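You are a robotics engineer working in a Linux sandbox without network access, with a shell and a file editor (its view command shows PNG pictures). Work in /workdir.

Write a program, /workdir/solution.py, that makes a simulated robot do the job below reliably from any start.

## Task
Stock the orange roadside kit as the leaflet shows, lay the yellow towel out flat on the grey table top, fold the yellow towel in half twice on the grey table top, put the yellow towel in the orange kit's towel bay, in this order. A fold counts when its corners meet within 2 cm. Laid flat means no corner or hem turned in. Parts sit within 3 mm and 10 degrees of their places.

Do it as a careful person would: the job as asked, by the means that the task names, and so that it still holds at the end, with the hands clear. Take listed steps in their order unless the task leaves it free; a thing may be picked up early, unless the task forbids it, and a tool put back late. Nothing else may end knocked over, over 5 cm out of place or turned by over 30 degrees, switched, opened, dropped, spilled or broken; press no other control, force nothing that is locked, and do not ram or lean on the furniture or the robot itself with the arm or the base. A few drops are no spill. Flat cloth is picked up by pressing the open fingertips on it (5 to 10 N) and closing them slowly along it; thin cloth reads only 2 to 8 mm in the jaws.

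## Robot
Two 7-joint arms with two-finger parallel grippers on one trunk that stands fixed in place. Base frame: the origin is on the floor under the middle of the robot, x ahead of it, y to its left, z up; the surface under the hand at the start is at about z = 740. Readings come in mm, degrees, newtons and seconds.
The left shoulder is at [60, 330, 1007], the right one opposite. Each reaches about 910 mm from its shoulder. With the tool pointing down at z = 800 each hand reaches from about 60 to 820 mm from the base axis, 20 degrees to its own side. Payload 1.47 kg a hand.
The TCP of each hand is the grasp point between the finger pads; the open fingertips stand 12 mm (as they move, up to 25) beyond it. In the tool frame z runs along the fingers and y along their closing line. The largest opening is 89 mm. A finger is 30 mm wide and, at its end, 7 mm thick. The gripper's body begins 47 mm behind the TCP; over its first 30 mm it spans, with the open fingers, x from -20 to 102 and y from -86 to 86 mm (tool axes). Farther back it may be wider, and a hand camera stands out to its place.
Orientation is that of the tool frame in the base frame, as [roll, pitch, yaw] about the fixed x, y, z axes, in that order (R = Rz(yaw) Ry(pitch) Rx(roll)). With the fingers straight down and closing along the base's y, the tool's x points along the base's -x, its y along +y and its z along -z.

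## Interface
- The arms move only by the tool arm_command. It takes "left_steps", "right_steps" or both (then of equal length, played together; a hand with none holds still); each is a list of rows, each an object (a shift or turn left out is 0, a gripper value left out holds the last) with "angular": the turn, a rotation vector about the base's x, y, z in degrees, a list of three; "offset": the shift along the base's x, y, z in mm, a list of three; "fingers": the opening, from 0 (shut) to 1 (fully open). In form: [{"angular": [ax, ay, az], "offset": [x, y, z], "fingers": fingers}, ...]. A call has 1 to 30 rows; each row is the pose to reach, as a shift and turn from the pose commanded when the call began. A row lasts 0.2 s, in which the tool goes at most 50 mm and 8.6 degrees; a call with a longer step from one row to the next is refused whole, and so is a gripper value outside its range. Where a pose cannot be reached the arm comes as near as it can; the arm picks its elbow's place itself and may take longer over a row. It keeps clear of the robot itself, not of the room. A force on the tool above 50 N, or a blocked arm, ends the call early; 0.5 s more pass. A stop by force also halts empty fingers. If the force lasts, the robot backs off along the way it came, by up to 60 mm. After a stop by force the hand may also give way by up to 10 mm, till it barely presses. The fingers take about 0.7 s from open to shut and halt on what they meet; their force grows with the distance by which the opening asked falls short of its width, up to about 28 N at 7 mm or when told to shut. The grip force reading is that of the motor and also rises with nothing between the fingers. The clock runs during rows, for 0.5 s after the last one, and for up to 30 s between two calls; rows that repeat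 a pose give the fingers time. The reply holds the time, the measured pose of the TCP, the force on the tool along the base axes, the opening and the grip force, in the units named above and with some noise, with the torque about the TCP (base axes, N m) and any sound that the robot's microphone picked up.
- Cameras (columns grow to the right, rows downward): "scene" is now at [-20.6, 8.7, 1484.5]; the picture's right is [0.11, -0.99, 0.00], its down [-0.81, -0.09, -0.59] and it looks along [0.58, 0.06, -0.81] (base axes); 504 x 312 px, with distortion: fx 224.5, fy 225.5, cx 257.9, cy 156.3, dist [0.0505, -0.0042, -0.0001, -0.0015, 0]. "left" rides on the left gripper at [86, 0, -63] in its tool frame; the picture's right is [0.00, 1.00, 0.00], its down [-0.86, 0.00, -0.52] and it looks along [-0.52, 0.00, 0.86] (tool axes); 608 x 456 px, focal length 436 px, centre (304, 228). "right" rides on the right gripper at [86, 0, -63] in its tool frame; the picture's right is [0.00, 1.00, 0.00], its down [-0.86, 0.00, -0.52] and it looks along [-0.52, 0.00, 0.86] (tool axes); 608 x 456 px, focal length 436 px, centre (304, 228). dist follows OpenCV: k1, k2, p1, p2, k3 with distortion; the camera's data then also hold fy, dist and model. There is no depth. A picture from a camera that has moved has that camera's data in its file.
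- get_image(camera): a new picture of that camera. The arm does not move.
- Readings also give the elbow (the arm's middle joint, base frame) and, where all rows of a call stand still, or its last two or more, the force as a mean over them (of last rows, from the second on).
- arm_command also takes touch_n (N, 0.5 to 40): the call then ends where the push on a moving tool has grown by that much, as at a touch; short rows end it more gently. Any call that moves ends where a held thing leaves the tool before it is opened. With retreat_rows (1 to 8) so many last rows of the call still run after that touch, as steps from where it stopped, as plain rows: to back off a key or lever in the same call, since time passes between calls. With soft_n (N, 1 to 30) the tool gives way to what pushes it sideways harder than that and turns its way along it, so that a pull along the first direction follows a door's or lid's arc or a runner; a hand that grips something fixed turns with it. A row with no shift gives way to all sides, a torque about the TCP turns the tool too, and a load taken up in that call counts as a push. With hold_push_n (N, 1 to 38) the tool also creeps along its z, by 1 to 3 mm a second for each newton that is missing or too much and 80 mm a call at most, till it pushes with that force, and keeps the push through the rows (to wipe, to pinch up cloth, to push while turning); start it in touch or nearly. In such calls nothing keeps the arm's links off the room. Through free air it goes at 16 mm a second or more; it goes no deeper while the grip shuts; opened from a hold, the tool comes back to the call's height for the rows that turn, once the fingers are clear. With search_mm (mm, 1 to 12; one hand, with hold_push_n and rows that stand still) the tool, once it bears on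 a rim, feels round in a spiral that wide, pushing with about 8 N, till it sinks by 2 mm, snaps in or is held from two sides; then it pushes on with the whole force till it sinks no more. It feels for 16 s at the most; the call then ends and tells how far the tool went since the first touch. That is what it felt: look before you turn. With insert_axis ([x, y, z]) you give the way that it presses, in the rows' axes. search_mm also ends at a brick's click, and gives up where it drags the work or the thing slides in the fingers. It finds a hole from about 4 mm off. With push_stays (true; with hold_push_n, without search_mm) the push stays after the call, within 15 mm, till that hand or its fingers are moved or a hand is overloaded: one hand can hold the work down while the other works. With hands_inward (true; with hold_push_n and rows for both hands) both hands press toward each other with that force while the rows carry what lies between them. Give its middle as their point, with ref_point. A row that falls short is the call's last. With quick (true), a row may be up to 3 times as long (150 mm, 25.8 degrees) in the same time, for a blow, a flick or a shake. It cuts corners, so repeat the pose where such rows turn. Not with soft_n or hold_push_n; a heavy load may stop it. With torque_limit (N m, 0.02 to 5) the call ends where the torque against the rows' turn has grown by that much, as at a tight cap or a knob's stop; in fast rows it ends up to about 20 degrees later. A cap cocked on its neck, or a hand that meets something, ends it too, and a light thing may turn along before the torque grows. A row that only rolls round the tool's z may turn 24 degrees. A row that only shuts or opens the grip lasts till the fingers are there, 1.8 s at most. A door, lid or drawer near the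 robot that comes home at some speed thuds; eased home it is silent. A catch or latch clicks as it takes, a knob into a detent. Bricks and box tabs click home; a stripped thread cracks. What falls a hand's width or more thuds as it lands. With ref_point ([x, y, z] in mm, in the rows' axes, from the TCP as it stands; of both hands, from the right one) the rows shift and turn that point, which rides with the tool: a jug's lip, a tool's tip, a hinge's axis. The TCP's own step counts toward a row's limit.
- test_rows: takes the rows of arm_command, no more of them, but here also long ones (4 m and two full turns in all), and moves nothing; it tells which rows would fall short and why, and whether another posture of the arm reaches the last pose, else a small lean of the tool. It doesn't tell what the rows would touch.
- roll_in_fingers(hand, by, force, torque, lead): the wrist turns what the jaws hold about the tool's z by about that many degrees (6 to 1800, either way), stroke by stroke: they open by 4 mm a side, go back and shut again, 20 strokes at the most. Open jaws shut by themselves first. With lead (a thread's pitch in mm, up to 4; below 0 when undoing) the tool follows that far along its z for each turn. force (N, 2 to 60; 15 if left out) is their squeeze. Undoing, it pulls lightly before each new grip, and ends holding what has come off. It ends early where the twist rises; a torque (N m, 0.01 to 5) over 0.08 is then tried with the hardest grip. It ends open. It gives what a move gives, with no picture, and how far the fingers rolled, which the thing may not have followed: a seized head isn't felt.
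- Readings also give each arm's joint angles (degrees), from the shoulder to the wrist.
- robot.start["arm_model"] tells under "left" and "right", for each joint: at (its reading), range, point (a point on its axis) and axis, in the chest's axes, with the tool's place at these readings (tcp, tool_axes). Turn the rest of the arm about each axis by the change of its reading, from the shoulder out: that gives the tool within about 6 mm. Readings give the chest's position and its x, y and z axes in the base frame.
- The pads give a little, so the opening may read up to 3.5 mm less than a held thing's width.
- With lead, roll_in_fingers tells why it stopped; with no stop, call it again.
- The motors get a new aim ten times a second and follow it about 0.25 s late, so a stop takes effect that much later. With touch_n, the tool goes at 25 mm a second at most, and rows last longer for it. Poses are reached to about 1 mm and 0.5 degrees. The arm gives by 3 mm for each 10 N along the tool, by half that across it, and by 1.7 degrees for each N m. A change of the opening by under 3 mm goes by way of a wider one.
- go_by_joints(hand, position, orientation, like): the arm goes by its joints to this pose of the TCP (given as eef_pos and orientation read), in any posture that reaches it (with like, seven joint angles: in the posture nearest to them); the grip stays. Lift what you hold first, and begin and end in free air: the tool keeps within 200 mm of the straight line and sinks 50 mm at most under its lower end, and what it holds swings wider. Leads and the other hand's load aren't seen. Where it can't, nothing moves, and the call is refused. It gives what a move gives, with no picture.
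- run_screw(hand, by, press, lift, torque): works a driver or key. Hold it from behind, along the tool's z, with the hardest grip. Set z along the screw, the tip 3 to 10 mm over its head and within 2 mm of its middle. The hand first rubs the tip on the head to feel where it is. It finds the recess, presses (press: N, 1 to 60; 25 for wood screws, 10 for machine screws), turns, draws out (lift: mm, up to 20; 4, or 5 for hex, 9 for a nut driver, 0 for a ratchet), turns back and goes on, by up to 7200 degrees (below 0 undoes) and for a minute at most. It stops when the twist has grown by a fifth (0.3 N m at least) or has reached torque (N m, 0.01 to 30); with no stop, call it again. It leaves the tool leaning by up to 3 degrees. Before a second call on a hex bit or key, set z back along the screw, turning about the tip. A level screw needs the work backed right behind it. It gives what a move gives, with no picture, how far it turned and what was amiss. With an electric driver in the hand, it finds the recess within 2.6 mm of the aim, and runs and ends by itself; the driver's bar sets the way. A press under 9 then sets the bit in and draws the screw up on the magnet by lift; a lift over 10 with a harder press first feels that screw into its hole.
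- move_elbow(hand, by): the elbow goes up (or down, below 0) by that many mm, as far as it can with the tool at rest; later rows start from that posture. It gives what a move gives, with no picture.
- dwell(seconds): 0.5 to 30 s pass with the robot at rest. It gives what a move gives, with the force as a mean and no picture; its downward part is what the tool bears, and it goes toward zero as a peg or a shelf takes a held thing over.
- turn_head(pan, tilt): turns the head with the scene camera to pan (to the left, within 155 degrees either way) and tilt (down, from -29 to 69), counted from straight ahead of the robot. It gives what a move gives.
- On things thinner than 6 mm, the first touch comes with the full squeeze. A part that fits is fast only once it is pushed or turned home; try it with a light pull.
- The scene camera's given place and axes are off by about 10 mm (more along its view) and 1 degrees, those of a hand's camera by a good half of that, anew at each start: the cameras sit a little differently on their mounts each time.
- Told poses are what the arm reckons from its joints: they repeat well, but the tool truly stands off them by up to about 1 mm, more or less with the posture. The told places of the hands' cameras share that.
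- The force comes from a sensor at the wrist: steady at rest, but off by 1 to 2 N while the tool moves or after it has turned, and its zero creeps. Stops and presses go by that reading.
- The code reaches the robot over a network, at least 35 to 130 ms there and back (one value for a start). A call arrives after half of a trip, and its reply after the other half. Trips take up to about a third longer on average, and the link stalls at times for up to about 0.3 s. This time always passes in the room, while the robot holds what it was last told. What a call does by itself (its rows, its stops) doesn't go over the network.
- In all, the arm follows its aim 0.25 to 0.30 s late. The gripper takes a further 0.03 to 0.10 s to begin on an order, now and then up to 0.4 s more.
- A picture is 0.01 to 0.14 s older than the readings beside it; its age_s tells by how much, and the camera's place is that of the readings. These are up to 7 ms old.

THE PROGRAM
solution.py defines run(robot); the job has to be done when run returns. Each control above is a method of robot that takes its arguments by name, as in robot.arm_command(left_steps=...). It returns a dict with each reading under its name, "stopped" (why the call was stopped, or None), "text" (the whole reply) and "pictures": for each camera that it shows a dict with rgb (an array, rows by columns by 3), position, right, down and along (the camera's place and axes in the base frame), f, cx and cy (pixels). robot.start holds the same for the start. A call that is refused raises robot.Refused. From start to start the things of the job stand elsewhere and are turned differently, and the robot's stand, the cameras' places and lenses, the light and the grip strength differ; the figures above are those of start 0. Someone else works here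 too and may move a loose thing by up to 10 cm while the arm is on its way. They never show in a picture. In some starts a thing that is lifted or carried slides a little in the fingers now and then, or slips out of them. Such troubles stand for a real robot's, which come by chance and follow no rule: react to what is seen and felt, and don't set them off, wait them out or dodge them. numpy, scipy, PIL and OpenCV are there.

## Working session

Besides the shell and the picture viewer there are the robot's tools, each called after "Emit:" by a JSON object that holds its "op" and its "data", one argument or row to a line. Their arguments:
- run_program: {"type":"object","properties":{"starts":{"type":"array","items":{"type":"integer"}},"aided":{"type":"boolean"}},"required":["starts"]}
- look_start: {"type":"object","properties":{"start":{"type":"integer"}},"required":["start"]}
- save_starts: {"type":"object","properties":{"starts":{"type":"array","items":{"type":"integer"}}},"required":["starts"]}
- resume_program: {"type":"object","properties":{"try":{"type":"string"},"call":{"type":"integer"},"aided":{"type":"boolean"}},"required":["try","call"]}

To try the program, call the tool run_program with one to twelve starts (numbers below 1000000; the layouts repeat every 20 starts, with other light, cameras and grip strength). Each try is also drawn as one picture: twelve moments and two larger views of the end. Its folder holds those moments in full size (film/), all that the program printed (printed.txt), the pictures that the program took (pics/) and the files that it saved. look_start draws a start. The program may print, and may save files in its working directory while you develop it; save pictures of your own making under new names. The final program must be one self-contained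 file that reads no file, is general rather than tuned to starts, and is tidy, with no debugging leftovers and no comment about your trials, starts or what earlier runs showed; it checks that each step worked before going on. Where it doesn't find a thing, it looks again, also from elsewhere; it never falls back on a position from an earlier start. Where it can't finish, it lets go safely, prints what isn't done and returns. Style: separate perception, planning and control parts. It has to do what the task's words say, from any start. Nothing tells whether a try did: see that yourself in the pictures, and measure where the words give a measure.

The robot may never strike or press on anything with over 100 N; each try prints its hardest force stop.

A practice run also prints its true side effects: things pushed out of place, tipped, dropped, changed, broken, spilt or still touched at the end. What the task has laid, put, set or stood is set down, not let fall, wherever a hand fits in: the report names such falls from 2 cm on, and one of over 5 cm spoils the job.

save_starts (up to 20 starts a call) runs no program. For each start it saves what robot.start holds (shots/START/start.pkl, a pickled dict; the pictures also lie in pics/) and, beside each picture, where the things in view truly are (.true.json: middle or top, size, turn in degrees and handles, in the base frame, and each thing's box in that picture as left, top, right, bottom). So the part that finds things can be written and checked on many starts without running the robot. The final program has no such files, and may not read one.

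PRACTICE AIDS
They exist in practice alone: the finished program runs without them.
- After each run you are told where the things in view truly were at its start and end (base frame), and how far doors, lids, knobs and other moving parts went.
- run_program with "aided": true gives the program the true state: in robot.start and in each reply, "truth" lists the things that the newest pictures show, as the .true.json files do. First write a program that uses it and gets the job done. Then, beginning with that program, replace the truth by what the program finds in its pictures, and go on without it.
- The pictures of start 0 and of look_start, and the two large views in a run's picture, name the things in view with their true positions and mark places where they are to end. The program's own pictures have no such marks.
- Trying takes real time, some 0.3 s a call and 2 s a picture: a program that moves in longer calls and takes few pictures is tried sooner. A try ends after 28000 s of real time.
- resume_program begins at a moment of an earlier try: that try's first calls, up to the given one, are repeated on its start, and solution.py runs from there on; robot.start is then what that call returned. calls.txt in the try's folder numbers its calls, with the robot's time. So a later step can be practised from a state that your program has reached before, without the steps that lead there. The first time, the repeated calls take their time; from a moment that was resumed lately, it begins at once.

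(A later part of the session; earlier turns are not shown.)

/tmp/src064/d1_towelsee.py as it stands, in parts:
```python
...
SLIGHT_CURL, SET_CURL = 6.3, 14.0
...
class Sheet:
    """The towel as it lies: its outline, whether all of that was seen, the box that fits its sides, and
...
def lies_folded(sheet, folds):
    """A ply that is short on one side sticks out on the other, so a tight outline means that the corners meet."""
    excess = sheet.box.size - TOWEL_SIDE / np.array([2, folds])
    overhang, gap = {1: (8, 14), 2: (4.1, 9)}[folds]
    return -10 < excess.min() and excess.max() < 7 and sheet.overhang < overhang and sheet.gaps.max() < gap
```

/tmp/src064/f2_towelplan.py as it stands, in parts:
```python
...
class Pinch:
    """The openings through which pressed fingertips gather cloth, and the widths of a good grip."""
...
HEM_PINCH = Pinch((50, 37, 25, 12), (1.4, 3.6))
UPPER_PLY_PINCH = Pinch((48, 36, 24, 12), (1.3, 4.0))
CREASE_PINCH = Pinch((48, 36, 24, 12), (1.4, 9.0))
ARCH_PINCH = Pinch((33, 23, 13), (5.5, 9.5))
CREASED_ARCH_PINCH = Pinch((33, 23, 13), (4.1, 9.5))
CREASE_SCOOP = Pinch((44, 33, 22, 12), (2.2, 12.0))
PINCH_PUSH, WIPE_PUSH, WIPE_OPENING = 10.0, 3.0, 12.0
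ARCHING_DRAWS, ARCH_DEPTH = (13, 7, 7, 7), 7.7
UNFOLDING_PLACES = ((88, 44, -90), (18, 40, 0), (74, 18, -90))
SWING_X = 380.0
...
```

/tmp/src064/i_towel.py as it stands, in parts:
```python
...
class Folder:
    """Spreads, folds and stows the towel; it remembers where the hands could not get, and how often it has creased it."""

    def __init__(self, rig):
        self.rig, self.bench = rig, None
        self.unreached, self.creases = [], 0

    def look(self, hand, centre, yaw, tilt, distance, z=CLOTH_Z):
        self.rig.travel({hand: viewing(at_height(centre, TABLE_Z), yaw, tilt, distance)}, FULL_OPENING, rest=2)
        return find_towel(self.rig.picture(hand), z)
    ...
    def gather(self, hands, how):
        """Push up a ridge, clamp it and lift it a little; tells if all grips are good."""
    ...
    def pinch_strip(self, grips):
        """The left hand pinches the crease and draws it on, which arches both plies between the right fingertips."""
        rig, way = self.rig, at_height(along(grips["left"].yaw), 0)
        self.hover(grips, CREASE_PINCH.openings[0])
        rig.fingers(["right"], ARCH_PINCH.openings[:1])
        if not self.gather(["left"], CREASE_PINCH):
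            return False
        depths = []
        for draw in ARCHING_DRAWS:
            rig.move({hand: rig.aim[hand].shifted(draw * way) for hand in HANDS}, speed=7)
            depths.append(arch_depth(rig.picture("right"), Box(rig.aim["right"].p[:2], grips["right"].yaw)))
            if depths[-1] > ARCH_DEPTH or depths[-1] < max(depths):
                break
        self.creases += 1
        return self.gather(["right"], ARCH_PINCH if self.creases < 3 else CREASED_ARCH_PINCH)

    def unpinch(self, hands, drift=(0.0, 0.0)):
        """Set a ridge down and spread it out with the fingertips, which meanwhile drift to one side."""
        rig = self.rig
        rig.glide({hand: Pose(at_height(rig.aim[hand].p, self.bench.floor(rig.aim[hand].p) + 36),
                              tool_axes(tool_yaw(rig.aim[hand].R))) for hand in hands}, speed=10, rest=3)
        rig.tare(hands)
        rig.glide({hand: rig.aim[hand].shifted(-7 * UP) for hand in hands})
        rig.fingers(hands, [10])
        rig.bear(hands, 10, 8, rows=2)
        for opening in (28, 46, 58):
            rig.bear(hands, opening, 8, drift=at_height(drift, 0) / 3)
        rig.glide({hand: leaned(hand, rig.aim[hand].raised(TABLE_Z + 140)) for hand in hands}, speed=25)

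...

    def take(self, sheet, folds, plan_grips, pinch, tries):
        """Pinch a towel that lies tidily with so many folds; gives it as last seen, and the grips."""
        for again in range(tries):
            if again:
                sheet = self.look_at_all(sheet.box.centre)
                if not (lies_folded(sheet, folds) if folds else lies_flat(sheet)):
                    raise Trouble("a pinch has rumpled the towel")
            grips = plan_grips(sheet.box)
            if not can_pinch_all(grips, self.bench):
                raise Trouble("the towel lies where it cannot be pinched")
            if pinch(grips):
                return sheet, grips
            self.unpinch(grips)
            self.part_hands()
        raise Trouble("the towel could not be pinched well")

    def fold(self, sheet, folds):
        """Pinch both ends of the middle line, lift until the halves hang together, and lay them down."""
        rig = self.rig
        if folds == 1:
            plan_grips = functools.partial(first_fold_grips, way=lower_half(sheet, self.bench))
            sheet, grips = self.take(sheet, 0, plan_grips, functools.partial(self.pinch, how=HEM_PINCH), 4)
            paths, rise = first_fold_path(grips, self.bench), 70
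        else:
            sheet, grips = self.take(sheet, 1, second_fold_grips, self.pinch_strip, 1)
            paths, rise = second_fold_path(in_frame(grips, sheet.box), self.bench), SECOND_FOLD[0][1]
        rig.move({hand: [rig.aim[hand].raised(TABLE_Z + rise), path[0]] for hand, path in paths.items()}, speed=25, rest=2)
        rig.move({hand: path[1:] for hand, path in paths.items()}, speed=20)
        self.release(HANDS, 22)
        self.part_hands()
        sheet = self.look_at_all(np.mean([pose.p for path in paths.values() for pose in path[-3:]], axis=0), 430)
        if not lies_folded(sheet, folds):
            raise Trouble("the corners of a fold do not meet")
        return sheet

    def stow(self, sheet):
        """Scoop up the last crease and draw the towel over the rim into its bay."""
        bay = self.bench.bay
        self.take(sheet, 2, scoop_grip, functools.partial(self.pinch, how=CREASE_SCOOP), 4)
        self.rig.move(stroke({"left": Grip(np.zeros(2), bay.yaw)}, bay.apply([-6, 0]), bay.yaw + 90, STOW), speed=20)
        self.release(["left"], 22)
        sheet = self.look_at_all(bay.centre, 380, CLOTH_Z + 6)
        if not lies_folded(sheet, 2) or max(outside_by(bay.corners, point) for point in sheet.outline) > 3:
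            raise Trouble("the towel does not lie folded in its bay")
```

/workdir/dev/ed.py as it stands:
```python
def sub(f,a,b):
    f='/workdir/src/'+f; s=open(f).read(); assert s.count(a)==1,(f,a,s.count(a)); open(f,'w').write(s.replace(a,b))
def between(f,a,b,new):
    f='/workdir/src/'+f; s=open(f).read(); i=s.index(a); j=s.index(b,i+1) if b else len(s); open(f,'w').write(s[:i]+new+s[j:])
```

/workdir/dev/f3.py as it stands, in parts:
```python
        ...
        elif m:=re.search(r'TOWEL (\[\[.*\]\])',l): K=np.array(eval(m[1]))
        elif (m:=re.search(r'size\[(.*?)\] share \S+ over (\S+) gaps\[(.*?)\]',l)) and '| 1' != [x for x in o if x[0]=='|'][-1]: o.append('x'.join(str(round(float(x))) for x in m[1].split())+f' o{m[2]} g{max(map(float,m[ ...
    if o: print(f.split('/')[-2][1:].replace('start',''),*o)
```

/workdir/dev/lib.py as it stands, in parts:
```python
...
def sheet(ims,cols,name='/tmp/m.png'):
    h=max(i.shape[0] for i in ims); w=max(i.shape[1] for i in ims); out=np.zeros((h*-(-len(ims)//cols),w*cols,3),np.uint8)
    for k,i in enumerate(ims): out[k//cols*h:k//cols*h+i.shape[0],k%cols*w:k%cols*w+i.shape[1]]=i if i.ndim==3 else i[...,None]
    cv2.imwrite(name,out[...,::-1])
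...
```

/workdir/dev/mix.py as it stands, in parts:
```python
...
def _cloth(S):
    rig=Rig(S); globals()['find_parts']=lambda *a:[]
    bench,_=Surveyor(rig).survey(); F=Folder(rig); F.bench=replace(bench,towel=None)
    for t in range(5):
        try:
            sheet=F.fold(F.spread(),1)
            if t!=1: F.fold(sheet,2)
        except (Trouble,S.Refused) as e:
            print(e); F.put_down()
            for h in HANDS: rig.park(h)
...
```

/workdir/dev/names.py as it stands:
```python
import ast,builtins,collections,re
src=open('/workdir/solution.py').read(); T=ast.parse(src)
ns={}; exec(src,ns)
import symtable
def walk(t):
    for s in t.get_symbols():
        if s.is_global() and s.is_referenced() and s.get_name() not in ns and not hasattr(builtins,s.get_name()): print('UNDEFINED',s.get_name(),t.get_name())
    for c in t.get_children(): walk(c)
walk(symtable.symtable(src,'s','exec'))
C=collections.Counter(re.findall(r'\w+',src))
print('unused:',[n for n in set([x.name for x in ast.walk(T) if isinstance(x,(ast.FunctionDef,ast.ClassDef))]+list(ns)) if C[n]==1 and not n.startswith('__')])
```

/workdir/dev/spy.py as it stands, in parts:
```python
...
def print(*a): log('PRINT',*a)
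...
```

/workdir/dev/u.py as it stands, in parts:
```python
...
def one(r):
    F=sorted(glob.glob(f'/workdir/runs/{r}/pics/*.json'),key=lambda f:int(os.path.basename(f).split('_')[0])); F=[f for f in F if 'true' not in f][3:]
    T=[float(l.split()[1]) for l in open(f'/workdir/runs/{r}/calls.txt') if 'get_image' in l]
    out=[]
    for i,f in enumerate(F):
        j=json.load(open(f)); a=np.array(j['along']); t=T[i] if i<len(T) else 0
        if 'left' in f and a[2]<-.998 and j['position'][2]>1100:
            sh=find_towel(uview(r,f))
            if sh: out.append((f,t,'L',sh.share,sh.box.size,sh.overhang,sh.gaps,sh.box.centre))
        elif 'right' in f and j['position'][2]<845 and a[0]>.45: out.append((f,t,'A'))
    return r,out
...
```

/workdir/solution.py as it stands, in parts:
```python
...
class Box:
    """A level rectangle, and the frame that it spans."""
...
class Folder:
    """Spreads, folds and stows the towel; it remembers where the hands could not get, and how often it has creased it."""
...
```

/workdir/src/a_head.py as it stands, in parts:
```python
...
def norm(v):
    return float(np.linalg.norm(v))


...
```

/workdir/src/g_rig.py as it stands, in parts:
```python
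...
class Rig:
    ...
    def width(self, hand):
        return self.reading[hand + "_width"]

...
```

View /tmp/m.png

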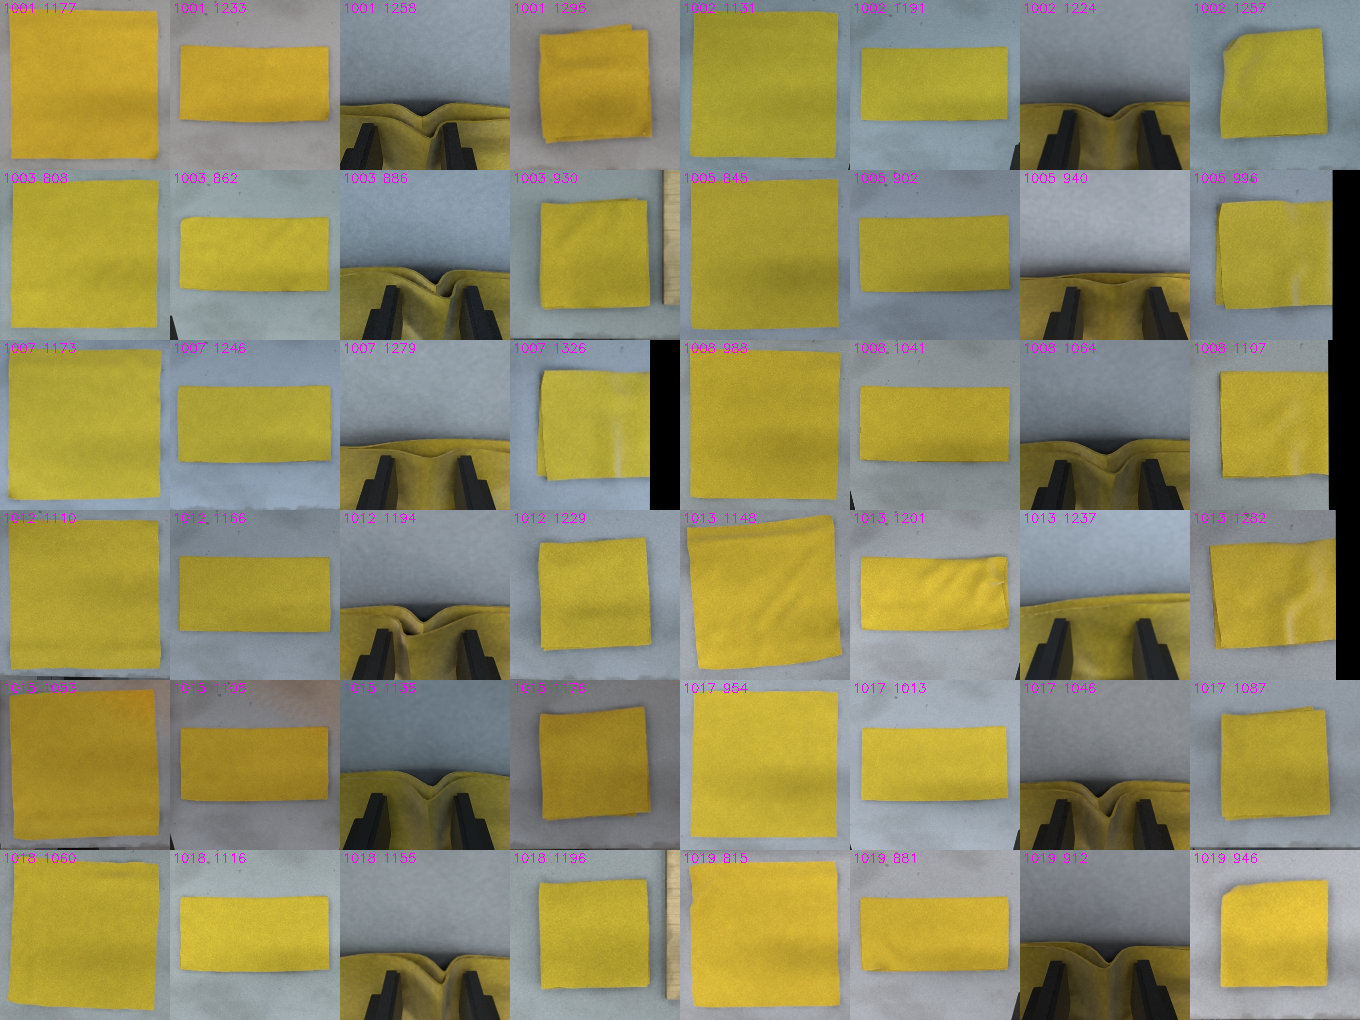

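```bash
cd /workdir && python - <<'E'
import glob,re,os,numpy as np
o=[]
for f in sorted(glob.glob('runs/05[3-9]_start*/log.txt')+glob.glob('runs/06[01]_start*/log.txt')):
    K=None;inf=False
    for l in open(f):
        if re.match(r'>+ fold:2',l): inf=True
        if re.match(r'<+ fold:2',l): inf=False
        if 'TOWEL' in l: K=np.array(eval(l.split('TOWEL')[1].split(']]')[0]+']]'))
        if inf and 'SHEET' in l and K is not None:
            s=[float(x) for x in re.search(r'size\[(.*?)\]',l)[1].split()]; g=[float(x) for x in re.search(r'gaps\[(.*?)\]',l)[1].split()]; ov=float(re.search(r'over (\S+)',l)[1])
            if s[1]<200 and not(ov<4.1 and max(g)<9 and max(s)<154 and min(s)>137): o.append((round(np.linalg.norm(K[:,None]-K,axis=2).max()),f"{s[0]:.0f}x{s[1]:.0f} o{ov:.0f} g{g[0]:.0f}/{g[1]:.0f}/{g[2]:.0f}/{g[3]:.0f}"))
print(*sorted(o))
for s in (1003,1012,1019):
    F=sorted(glob.glob(f'runs/064_start{s}/pics/*.png'),key=lambda f:int(os.path.basename(f).split('_')[0]))[3:]; T=[float(l.split()[1]) for l in open(f'runs/064_start{s}/calls.txt') if 'get_image' in l]; M=np.array([os.path.getmtime(f) for f in F]); n=min(len(M),len(T))
    print(s,[(t,round(np.interp(t,T[:n],M[:n]-M[0])/60)) for t in range(400,int(T[-1])+199,200)])
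exec(open('/workdir/dev/ed.py').read())
f='f2_towelplan.py'
sub(f,'ARCH_PINCH = Pinch((33, 23, 13), (5.5, 9.5))\nCREASED_ARCH','ARCH')
sub(f,'ARCHING_DRAWS, ARCH_DEPTH = (13, 7, 7, 7), 7.7','ARCHING_DRAWS, LEAST_ARCH, FULL_ARCH = (13, 7, 7, 7), 4.0, 7.7')
sub(f,'((88, 44, -90), (18, 40, 0), (74, 18, -90))','((38, 18, -90), (18, 40, 0), (88, 44, -90))')
sub(f,'(1.3, 4.0))','(1.3, 3.75))')
f='i_towel.py'
sub(f,'where the hands could not get, and how often it has creased it.','where the hands could not get.')
sub(f,'self.unreached, self.creases = [], 0','self.unreached = []')
sub(f,'> ARCH_DEPTH or depths[-1] < max(depths):','> FULL_ARCH or max(depths) > max(depths[-1], LEAST_ARCH):')
between(f,'        self.creases += 1','    def unpinch','''        return max(depths) > LEAST_ARCH and self.gather(["right"], ARCH_PINCH)

''')
sub(f,'self.pinch_strip, 1)','self.pinch_strip)')
sub(f,'how=HEM_PINCH), 4)','how=HEM_PINCH))'); sub(f,'how=CREASE_SCOOP), 4)','how=CREASE_SCOOP))')
sub(f,'plan_grips, pinch, tries):','plan_grips, pinch):'); sub(f,'range(tries)','range(5)')
E
```

```text
(17, '144x150 o3 g3/-1/13/0') (32, '152x154 o6 g6/11/5/10') (32, '155x154 o7 g6/12/6/9') (34, '153x152 o4 g11/0/1/12') (37, '148x159 o4 g14/7/4/2') (38, '147x162 o6 g12/10/6/1') (38, '152x153 o8 g8/-0/3/9') (38, '158x159 o9 g12/17/10/14') (40, '152x153 o7 g8/-1/4/4')
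1003 [(400, 0), (600, 0), (800, 0), (1000, 0)]
1012 [(400, 0), (600, 0), (800, 0), (1000, 0), (1200, 0), (1400, 0)]
1019 [(400, 0), (600, 0), (800, 0), (1000, 0), (1200, 0), (1400, 0), (1600, 0), (1800, 0), (2000, 0), (2200, 0), (2400, 0), (2600, 0)]
```

```bash
cd /workdir; ls src dev; grep -n "def lies_folded" -A40 src/d1_towelsee.py; grep -n "MOST_SECONDS\|ARCH_PINCH\|LEAST_ARCH\|FULL_ARCH\|UPPER_PLY_PINCH" src/*.py; cat dev/lim.py dev/mk.sh
```

```text
dev:
av.py
base0.py
c1.py
c2.py
c3.py
cal004.pkl
cl.py
ct.py
curl.py
curl2.py
dry.py
e1.py
e2.py
e3.py
e4.py
e5.py
e6.py
e7.py
e8.py
e9.py
ed.py
exp.py
f2.py
f3.py
f4.py
fake.py
ff.py
fv.py
ga.py
gv.py
heaps.pkl
hv.py
lab.pkl
lab.py
lg.sh
lib.py
lim.py
lp.py
mix.py
mk.sh
mkexp.sh
mont.py
names.py
pc.py
pl.py
pt.py
pv.py
r10.py
rs.py
spy.py
sq.py
ss.py
st.py
tk.py
tmpconst.py
tp.py
tpl.py
truth.py
ts.py
ts2.py
tv.py
u.py
wp.py
wv.py

src:
a_head.py
b_camera.py
c1_scene.py
c2_parts.py
d1_towelsee.py
d2_bench.py
e_reach.py
f0_bench.py
f1_partplan.py
f2_towelplan.py
g_rig.py
h_stock.py
i_towel.py
j_job.py
249:def lies_folded(sheet, folds):
250-    """A ply that is short on one side sticks out on the other, so a tight outline means that the corners meet."""
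251-    excess = sheet.box.size - TOWEL_SIDE / np.array([2, folds])
252-    overhang, gap = {1: (8, 14), 2: (4.1, 9)}[folds]
253-    return -10 < excess.min() and excess.max() < 7 and sheet.overhang < overhang and sheet.gaps.max() < gap
254-
255-
src/f2_towelplan.py:20:UPPER_PLY_PINCH = Pinch((48, 36, 24, 12), (1.3, 3.75))
src/f2_towelplan.py:22:ARCH_PINCH = Pinch((33, 23, 13), (4.1, 9.5))
src/f2_towelplan.py:25:ARCHING_DRAWS, LEAST_ARCH, FULL_ARCH = (13, 7, 7, 7), 4.0, 7.7
src/g_rig.py:7:MOST_SECONDS = 2400
src/g_rig.py:30:        return self.reading["time_s"] > MOST_SECONDS
src/i_towel.py:79:        rig.fingers(["right"], ARCH_PINCH.openings[:1])
src/i_towel.py:86:            if depths[-1] > FULL_ARCH or max(depths) > max(depths[-1], LEAST_ARCH):
src/i_towel.py:88:        return max(depths) > LEAST_ARCH and self.gather(["right"], ARCH_PINCH)
src/i_towel.py:197:                ends = [self.relay(grips, 0, UPPER_PLY_PINCH)]
_run=run
Spy.real=4200
run=limited(2600)(lambda r:_run(Spy(r)))
cat src/*.py dev/spy.py "$@" > solution.py; python3 -c "import ast;ast.parse(open('solution.py').read())"; python3 -m pyflakes solution.py 2>/dev/null | grep -i undefined
```

```bash
cd /workdir; diff -r /tmp/src064 src; grep -n "is_late" -B2 -A6 src/*.py | head -120
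```

```text
diff -r /tmp/src064/f2_towelplan.py src/f2_towelplan.py
20c20
< UPPER_PLY_PINCH = Pinch((48, 36, 24, 12), (1.3, 4.0))
---
> UPPER_PLY_PINCH = Pinch((48, 36, 24, 12), (1.3, 3.75))
22,23c22
< ARCH_PINCH = Pinch((33, 23, 13), (5.5, 9.5))
< CREASED_ARCH_PINCH = Pinch((33, 23, 13), (4.1, 9.5))
---
> ARCH_PINCH = Pinch((33, 23, 13), (4.1, 9.5))
26,27c25,26
< ARCHING_DRAWS, ARCH_DEPTH = (13, 7, 7, 7), 7.7
< UNFOLDING_PLACES = ((88, 44, -90), (18, 40, 0), (74, 18, -90))
---
> ARCHING_DRAWS, LEAST_ARCH, FULL_ARCH = (13, 7, 7, 7), 4.0, 7.7
> UNFOLDING_PLACES = ((38, 18, -90), (18, 40, 0), (88, 44, -90))
diff -r /tmp/src064/i_towel.py src/i_towel.py
6c6
<     """Spreads, folds and stows the towel; it remembers where the hands could not get, and how often it has creased it."""
---
>     """Spreads, folds and stows the towel; it remembers where the hands could not get."""
10c10
<         self.unreached, self.creases = [], 0
---
>         self.unreached = []
86c86
<             if depths[-1] > ARCH_DEPTH or depths[-1] < max(depths):
---
>             if depths[-1] > FULL_ARCH or max(depths) > max(depths[-1], LEAST_ARCH):
88,89c88
<         self.creases += 1
<         return self.gather(["right"], ARCH_PINCH if self.creases < 3 else CREASED_ARCH_PINCH)
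---
>         return max(depths) > LEAST_ARCH and self.gather(["right"], ARCH_PINCH)
253c252
<     def take(self, sheet, folds, plan_grips, pinch, tries):
---
>     def take(self, sheet, folds, plan_grips, pinch):
255c254
<         for again in range(tries):
---
>         for again in range(5):
274c273
<             sheet, grips = self.take(sheet, 0, plan_grips, functools.partial(self.pinch, how=HEM_PINCH), 4)
---
>             sheet, grips = self.take(sheet, 0, plan_grips, functools.partial(self.pinch, how=HEM_PINCH))
277c276
<             sheet, grips = self.take(sheet, 1, second_fold_grips, self.pinch_strip, 1)
---
>             sheet, grips = self.take(sheet, 1, second_fold_grips, self.pinch_strip)
291c290
<         self.take(sheet, 2, scoop_grip, functools.partial(self.pinch, how=CREASE_SCOOP), 4)
---
>         self.take(sheet, 2, scoop_grip, functools.partial(self.pinch, how=CREASE_SCOOP))
src/g_rig.py-27-
src/g_rig.py-28-    @property
src/g_rig.py:29:    def is_late(self):
src/g_rig.py-30-        return self.reading["time_s"] > MOST_SECONDS
src/g_rig.py-31-
src/g_rig.py-32-    def pose(self, hand):
src/g_rig.py-33-        axes = Rotation.from_euler("xyz", self.reading[hand + "_orientation"], degrees=True)
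src/g_rig.py-34-        return Pose(np.array(self.reading[hand + "_eef_pos"], float), axes.as_matrix())
src/g_rig.py-35-
--
src/i_towel.py-231-            if lies_flat(sheet):
src/i_towel.py-232-                return sheet
src/i_towel.py:233:            if self.rig.is_late:
src/i_towel.py-234-                break
src/i_towel.py-235-            turn_over, heaped = turn_over or lies_open(sheet), (heaped + 1) * (sheet.share < 0.62)
src/i_towel.py-236-            shunned = tried[-2:] + self.unreached
src/i_towel.py-237-            score, grips = spreading_grips(sheet, self.bench, shunned, drawn)
src/i_towel.py-238-            drawing = drawing_grips(sheet, self.bench, shunned)
src/i_towel.py-239-            ends = self.shake_out(sheet) if not drawn and (sheet.share < 0.3 or heaped > 5) else None
--
src/j_job.py-59-    while job.undone:
src/j_job.py-60-        stuck = len(setbacks) >= MOST_REPEATS and len(set(setbacks[-MOST_REPEATS:])) == 1
src/j_job.py:61:        if stuck or len(setbacks) >= MOST_SETBACKS or job.rig.is_late:
src/j_job.py-62-            print(f"Not done: {', '.join(job.undone)}.")
src/j_job.py-63-            return
src/j_job.py-64-        for action in (job.attempt, job.folder.put_down, job.park_hands):
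src/j_job.py-65-            try:
src/j_job.py-66-                action()
src/j_job.py-67-            except (Trouble, robot.Refused) as trouble:
```

```bash
cd /workdir; sed -n 60,92p src/i_towel.py; sed -n 250,310p src/i_towel.py; cat src/j_job.py; cat dev/spy.py; grep -n "gaps" src/*.py
```

```text
    def gather(self, hands, how):
        """Push up a ridge, clamp it and lift it a little; tells if all grips are good."""
        rig = self.rig
        self.press(hands, how.openings[0], PINCH_PUSH)
        for opening in how.openings[1:]:
            rig.bear(hands, opening, PINCH_PUSH)
        rig.fingers(hands, [0])
        rig.glide({hand: rig.aim[hand].shifted(17 * UP) for hand in hands}, speed=10)
        return all(how.widths[0] < rig.width(hand) < how.widths[1] for hand in hands)

    def pinch(self, grips, how):
        self.hover(grips, how.openings[0])
        return self.gather(grips, how)

    def pinch_strip(self, grips):
        """The left hand pinches the crease and draws it on, which arches both plies between the right fingertips."""
        rig, way = self.rig, at_height(along(grips["left"].yaw), 0)
        self.hover(grips, CREASE_PINCH.openings[0])
        rig.fingers(["right"], ARCH_PINCH.openings[:1])
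        if not self.gather(["left"], CREASE_PINCH):
            return False
        depths = []
        for draw in ARCHING_DRAWS:
            rig.move({hand: rig.aim[hand].shifted(draw * way) for hand in HANDS}, speed=7)
            depths.append(arch_depth(rig.picture("right"), Box(rig.aim["right"].p[:2], grips["right"].yaw)))
            if depths[-1] > FULL_ARCH or max(depths) > max(depths[-1], LEAST_ARCH):
                break
        return max(depths) > LEAST_ARCH and self.gather(["right"], ARCH_PINCH)

    def unpinch(self, hands, drift=(0.0, 0.0)):
        """Set a ridge down and spread it out with the fingertips, which meanwhile drift to one side."""
        rig = self.rig
        raise Trouble("the towel does not lie flat")

    def take(self, sheet, folds, plan_grips, pinch):
        """Pinch a towel that lies tidily with so many folds; gives it as last seen, and the grips."""
        for again in range(5):
            if again:
                sheet = self.look_at_all(sheet.box.centre)
                if not (lies_folded(sheet, folds) if folds else lies_flat(sheet)):
                    raise Trouble("a pinch has rumpled the towel")
            grips = plan_grips(sheet.box)
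            if not can_pinch_all(grips, self.bench):
                raise Trouble("the towel lies where it cannot be pinched")
            if pinch(grips):
                return sheet, grips
            self.unpinch(grips)
            self.part_hands()
        raise Trouble("the towel could not be pinched well")

    def fold(self, sheet, folds):
        """Pinch both ends of the middle line, lift until the halves hang together, and lay them down."""
        rig = self.rig
        if folds == 1:
            plan_grips = functools.partial(first_fold_grips, way=lower_half(sheet, self.bench))
            sheet, grips = self.take(sheet, 0, plan_grips, functools.partial(self.pinch, how=HEM_PINCH))
            paths, rise = first_fold_path(grips, self.bench), 70
        else:
            sheet, grips = self.take(sheet, 1, second_fold_grips, self.pinch_strip)
            paths, rise = second_fold_path(in_frame(grips, sheet.box), self.bench), SECOND_FOLD[0][1]
        rig.move({hand: [rig.aim[hand].raised(TABLE_Z + rise), path[0]] for hand, path in paths.items()}, speed=25, rest=2)
        rig.move({hand: path[1:] for hand, path in paths.items()}, speed=20)
        self.release(HANDS, 22)
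        self.part_hands()
        sheet = self.look_at_all(np.mean([pose.p for path in paths.values() for pose in path[-3:]], axis=0), 430)
        if not lies_folded(sheet, folds):
            raise Trouble("the corners of a fold do not meet")
        return sheet

    def stow(self, sheet):
        """Scoop up the last crease and draw the towel over the rim into its bay."""
        bay = self.bench.bay
        self.take(sheet, 2, scoop_grip, functools.partial(self.pinch, how=CREASE_SCOOP))
        self.rig.move(stroke({"left": Grip(np.zeros(2), bay.yaw)}, bay.apply([-6, 0]), bay.yaw + 90, STOW), speed=20)
        self.release(["left"], 22)
        sheet = self.look_at_all(bay.centre, 380, CLOTH_Z + 6)
        if not lies_folded(sheet, 2) or max(outside_by(bay.corners, point) for point in sheet.outline) > 3:
            raise Trouble("the towel does not lie folded in its bay")


# =============================================================================
# Control: the job
# =============================================================================

TOWEL_STEPS = ["lay the towel out flat", "fold the towel twice", "put the towel in its bay"]
MOST_SETBACKS, MOST_REPEATS = 24, 6


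class Job:
    """Takes the steps in their order, and starts over from a new survey when one has not worked."""

    def __init__(self, robot):
        self.rig = Rig(robot)
        self.surveyor = Surveyor(self.rig)
        self.folder = Folder(self.rig)
        self.covered = set()
        self.stocked, self.towel_steps = False, 0

    @property
    def undone(self):
        return ["stock the kit"] * (not self.stocked) + TOWEL_STEPS[self.towel_steps:]

    def stock(self):
        """Take the leaflet's steps one by one, with a survey before and after each."""
        for _ in range(6):
            bench, empty = self.surveyor.survey()
            self.folder.bench, self.stocked = replace(bench, towel=None), not empty
            if self.stocked:
                return
            covered_before, self.covered = self.covered, under_towel(empty, bench)
            holes = [hole for hole in empty if hole.step == empty[0].step]
            if not Stocker(self.rig, bench).stock(holes):
                if covered_before & under_towel(holes, bench):
                    self.covered = set()
                    self.folder.move_aside()
                raise Trouble(f"no {holes[0].name} is in sight and within reach")
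        raise Trouble("a part does not sit in its hole")

    def attempt(self):
        """The kit comes first, and is checked once more when the towel is in it."""
        self.stock()
        if self.undone:
            self.towel_steps = 0
            sheet = self.folder.spread()
            self.towel_steps = 1
            sheet = self.folder.fold(self.folder.fold(sheet, 1), 2)
            self.towel_steps = 2
            self.folder.stow(sheet)
            self.towel_steps = 3
            self.stock()

    def park_hands(self):
        for hand in HANDS:
            self.rig.park(hand)


def run(robot):
    job, setbacks = Job(robot), []
    while job.undone:
        stuck = len(setbacks) >= MOST_REPEATS and len(set(setbacks[-MOST_REPEATS:])) == 1
        if stuck or len(setbacks) >= MOST_SETBACKS or job.rig.is_late:
            print(f"Not done: {', '.join(job.undone)}.")
            return
        for action in (job.attempt, job.folder.put_down, job.park_hands):
            try:
                action()
            except (Trouble, robot.Refused) as trouble:
                setbacks.append(str(trouble))
                print(f"Setback: {trouble}.")
    print("The job is done.")
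import time as _time, pickle as _pickle, builtins as _bi, traceback as _tb
np.set_printoptions(precision=1,suppress=True,linewidth=200)
_LOG=open('log.txt','w')
def log(*a): _bi.print(*a,file=_LOG,flush=True)
def print(*a): log('PRINT',*a)
class TimeUp(BaseException): pass
def limited(seconds):
    def deco(f):
        def g(robot):
            Spy.limit=seconds
            try: f(robot)
            except TimeUp: log('PRINT TIMEUP')
        return g
    return deco
class Spy:
    "logs every robot call to log.txt; keeps pictures with truth in shots.pkl"
    me=None; limit=real=1e9
    def __init__(s,robot):
        Spy.me=s; s.r=robot; s.start=dict(robot.start); s.Refused=robot.Refused; s.n=0; s.t0=_time.time(); s.truth=robot.start.get('truth'); s.last=s.start; s.shots=open('shots.pkl','wb'); s.stack=[]; s.rig=None
        if 'left_eef_pos' not in s.start: s.start=dict(s.dwell(seconds=0.5))
        if 'arm_model' not in s.start or len(s.start.get('pictures',()))<3:
            s.start['pictures']={c:{'rgb':np.full((9,9,3),128)} for c in('left','right','scene')}
            s.start['arm_model']={h:{'axis':[(Rotation.from_euler('xyz',s.start[h+'_orientation'],degrees=True).as_matrix()[:,2]*g).tolist()]*7} for h,g in(('left',-1),('right',1))}
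    def thing(s,name): return next((t for t in s.truth or [] if t['name'].endswith(name)),None)
    def __getattr__(s,name):
        def call(**k):
            s.n+=1
            if s.last.get('time_s',0)>s.limit or _time.time()-s.t0>s.real: raise TimeUp()
            try: r=getattr(s.r,name)(**k)
            except s.Refused as e: log('  #',s.n,name,'REFUSED',e); raise
            s.truth=r.get('truth',s.truth)
            hs=[h for h in HANDS if h+'_steps' in k or k.get('hand')==h or name=='dwell']
            if 'time_s' in r:
                s.last=r
                ex={a:v for a,v in r.items() if not a.startswith(('left_','right_','left j','right j','chest','head','truth','pict','text','time','stopped'))}
                log('  #',s.n,name[:3],r['time_s'],int(_time.time()-s.t0),*[f"{h[0]} p{r[h+'_eef_pos']} F{r[h+'_contact_force']} w{r[h+'_width']} M{r[h+'_moment']} o{r[h+'_orientation']} j{[int(x) for x in r[h+'_joint angles']]}".replace(', ',',') for h in hs],*[f'{a[:5]}={v:.1f}' for a,v in k.items() if a in('touch_n','hold_push_n','search_mm','soft_n')],('STOP '+r['stopped'][:130]) if r['stopped'] else '',ex or '')
            else:
                t=s.thing('towel') if name=='get_image' else None
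                log('  #',s.n,name,k.get('camera',r['text'][:150]),*(('TOWEL',np.int32(t['own_corners']).tolist(),t['lies_open'],t['top_z']) if t else ()))
                if name=='get_image':
                    c=k['camera']; _pickle.dump(dict(n=s.n,cam=c,pic=r['pictures'][c],truth=r.get('truth'),stack=list(s.stack),lens=s.rig.lens[c].error,grey=s.rig.lens[c].grey,read={a:v for a,v in s.last.items() if a.startswith(('left','right','time'))}),s.shots); s.shots.flush()
            return r
        return call
def trace(cls,names,show=lambda r:''):
    def wrap_(name):
        f=getattr(cls,name)
        def g(self,*a,**k):
            S=Spy.me; tag=name+''.join(f':{x}' for x in a if isinstance(x,(int,str))); S.stack.append(tag); log('>'*len(S.stack),tag)
            try: r=f(self,*a,**k)
            except Trouble as e: log('<'*len(S.stack),tag,'TROUBLE',e); raise
            finally: S.stack.pop()
            log('<'*(len(S.stack)+1),tag,'@',S.n,show(r)); return r
        setattr(cls,name,g)
    for n in names.split(): wrap_(n)
def sheet_text(s): return 'NONE' if not s else f'SHEET c{s.box.centre} yaw {s.box.yaw:.1f} size{s.box.size} share {s.share:.3f} over {s.overhang:.1f} gaps{s.gaps} whole {s.whole}'
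_init=Rig.__init__
def _rig_init(self,robot): _init(self,robot); Spy.me.rig=self
Rig.__init__=_rig_init
def save(name,img): cv2.imwrite(name+'.png',np.ascontiguousarray(img[...,::-1]))
src/d1_towelsee.py:58:    def gaps(self):
src/d1_towelsee.py:66:        for xy, gap in zip(self.box.corners, self.gaps):
src/d1_towelsee.py:76:        tips, gaps, curled = self.tips, self.gaps, np.greater(self.curls, most_curl)
src/d1_towelsee.py:80:                flaws[max(ends, key=gaps.item)] = k % 2
src/d1_towelsee.py:223:    return sheet.share > 0.88 and sheet.box.size.min() > TOWEL_SIDE - 14 and sheet.gaps.max() < 45
src/d1_towelsee.py:253:    return -10 < excess.min() and excess.max() < 7 and sheet.overhang < overhang and sheet.gaps.max() < gap
src/f0_bench.py:51:    gaps = np.maximum(np.maximum(boxes[:, 0] - points, points - boxes[:, 1]), 0)
src/f0_bench.py:52:    return math.sqrt((gaps ** 2).sum(axis=2).min(initial=900))
src/f2_towelplan.py:229:    tip, gap = sheet.box.corners[index], sheet.gaps[index]
src/i_towel.py:217:            index = next((index for index in plans if plans[index] and sheet.gaps[index] < wiped[index] - 5), None)
src/i_towel.py:220:            wiped[index] = sheet.gaps[index]
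```

```bash
cd /workdir; python - <<'E'
exec(open('/workdir/dev/ed.py').read())
s=open('src/d1_towelsee.py').read()
a=s.index('    overhang, gap = {1: (8, 14), 2: (4.1, 9)}[folds]')
b=s.index('\n', s.index('return -10 < excess.min()'))
s=s[:a]+'''    shortfall, overhang, gaps = FOLD_TOLERANCES[folds]
    overhang += np.clip(-excess.max(), 0, 2)
    return -shortfall < excess.min() and excess.max() < 7 and sheet.overhang < overhang and all(sheet.gaps < gaps)'''+s[b:]
open('src/d1_towelsee.py','w').write(s)
E
sed -n 1,62p src/d1_towelsee.py; grep -n "TOWEL_SIDE *=\|TOWEL_SIDE,.*=" src/*.py; sed -n 14,28p src/f2_towelplan.py
```

```text
# =============================================================================
# Perception: the towel
# =============================================================================

CLOTH_Z = TABLE_Z + 2
TOWEL_SIDE = 294.0
SLIGHT_CURL, SET_CURL = 6.3, 14.0


@dataclass
class Corner:
    """Where two edges of an outline meet or would meet: their directions, straight runs and the cloth's shortfall."""
    tip: np.ndarray
    edges: np.ndarray
    runs: np.ndarray
    bluntness: float
    roughness: float = 0.0

    @property
    def angle(self):
        return angle_between(*self.edges)

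    @property
    def inward(self):
        return unit(self.edges.sum(axis=0))

    @property
    def merit(self):
        """Above zero for what looks like one of the cloth's own corners, lying flat."""
        return (min(self.runs.min(), 80) - 2 * abs(self.angle - 92) - min(4 * self.bluntness, 8 + self.bluntness / 2)
                - 25 * self.roughness)


@dataclass
class Sheet:
    """The towel as it lies: its outline, whether all of that was seen, the box that fits its sides, and
    how much the cloth curls up at each corner of that box."""
    outline: np.ndarray
    whole: bool
    corners: list
    box: Box
    curls: tuple = (0.0,) * 4

    @property
    def share(self):
        return cv2.contourArea(np.float32(self.outline)) / TOWEL_SIDE ** 2

    @property
    def overhang(self):
        return max(outside_by(self.box.corners, point) for point in self.outline)

    @property
    def dent(self):
        hull = cv2.convexHull(np.float32(self.outline))[:, 0]
        return -min(outside_by(hull, point) for point in self.outline)

    @property
    def gaps(self):
        """How far the cloth stays away from each corner of its box."""
        return np.array([outside_by(self.outline, corner) for corner in self.box.corners])

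    @property
src/d1_towelsee.py:6:TOWEL_SIDE = 294.0
    spot: np.ndarray
    yaw: float


CORNER_PINCH = Pinch((52, 39, 26, 13), (1.3, 18.0))
HEM_PINCH = Pinch((50, 37, 25, 12), (1.4, 3.6))
UPPER_PLY_PINCH = Pinch((48, 36, 24, 12), (1.3, 3.75))
CREASE_PINCH = Pinch((48, 36, 24, 12), (1.4, 9.0))
ARCH_PINCH = Pinch((33, 23, 13), (4.1, 9.5))
CREASE_SCOOP = Pinch((44, 33, 22, 12), (2.2, 12.0))
PINCH_PUSH, WIPE_PUSH, WIPE_OPENING = 10.0, 3.0, 12.0
ARCHING_DRAWS, LEAST_ARCH, FULL_ARCH = (13, 7, 7, 7), 4.0, 7.7
UNFOLDING_PLACES = ((38, 18, -90), (18, 40, 0), (88, 44, -90))
SWING_X = 380.0
```

```bash
cd /workdir; python - <<'E'
exec(open('/workdir/dev/ed.py').read())
s=open('src/d1_towelsee.py').read()
s=s.replace('SLIGHT_CURL, SET_CURL = 6.3, 14.0\n','SLIGHT_CURL, SET_CURL = 6.3, 14.0\nFOLD_TOLERANCES = {1: (14, 8.0, (14, 14, 14, 14)), 2: (10, 5.6, (9, 9, 22, 9))}\n')
open('src/d1_towelsee.py','w').write(s)
s=open('src/g_rig.py').read()
s=s.replace('MOST_SECONDS = 2400','MOST_SECONDS = 6000')
open('src/g_rig.py','w').write(s)
E
cat > dev/cap.py <<'E'


import time as _time
class _TimeUp(BaseException): pass
class _Capped:
    def __init__(s, robot): s.r, s.start, s.Refused, s.t0, s.t = robot, robot.start, robot.Refused, _time.time(), 0
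    def __getattr__(s, name):
        def call(**k):
            if _time.time() - s.t0 > 4750: raise _TimeUp()
            r = getattr(s.r, name)(**k); s.t = r.get('time_s', s.t); return r
        return call
_run = run
def run(robot):
    capped = _Capped(robot)
    look, gather = Folder.look_at_all, Folder.gather
    def look_logged(self, *a, **k):
        s = look(self, *a, **k)
        try: print(f'  t{capped.t:.0f} sheet', np.int32(s.box.size), f'share {s.share:.2f} over {s.overhang:.1f}', np.int32(s.gaps))
        except Exception: pass
        return s
    def gather_logged(self, hands, how):
        ok = gather(self, hands, how)
        print(f'  t{capped.t:.0f} pinch', how.widths, {h: self.rig.width(h) for h in hands}, ok)
        return ok
    Folder.look_at_all, Folder.gather = look_logged, gather_logged
    try: _run(capped)
    except _TimeUp: print('TEST CUT OFF by real time at', capped.t)
E
cat src/*.py > solution.py; python dev/names.py | tail -8; cp solution.py /tmp/solution065_tidy.py; cat src/*.py dev/cap.py > solution.py; python -c "
import solution as s, numpy as np
b=s.Box(np.zeros(2),0.0,np.array([146.,148.]))
sh=s.Sheet(np.array(b.corners),True,[],b)
print(s.lies_folded(sh,2), s.lies_folded(sh,1), sh.gaps, b.corners)
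"; grep -n "robot\.[a-z_]*(" src/*.py | head -20; grep -n "getattr(self.robot" src/*.py
```

```text
UNDEFINED picture top
UNDEFINED hand top
UNDEFINED side top
unused: []
True False [0. 0. 0. 0.] [[-73. -74.]
 [ 73. -74.]
 [ 73.  74.]
 [-73.  74.]]
src/g_rig.py:73:        self.reading = self.robot.turn_head(pan=pan, tilt=tilt)
src/g_rig.py:76:        reply = self.robot.get_image(camera=camera)
src/g_rig.py:94:            self.reading = self.robot.arm_command(**steps, **options)
src/g_rig.py:166:        self.reading = self.robot.dwell(seconds=seconds)
src/g_rig.py:172:            self.reading = self.robot.go_by_joints(hand=hand, position=pose.p.tolist(),
```

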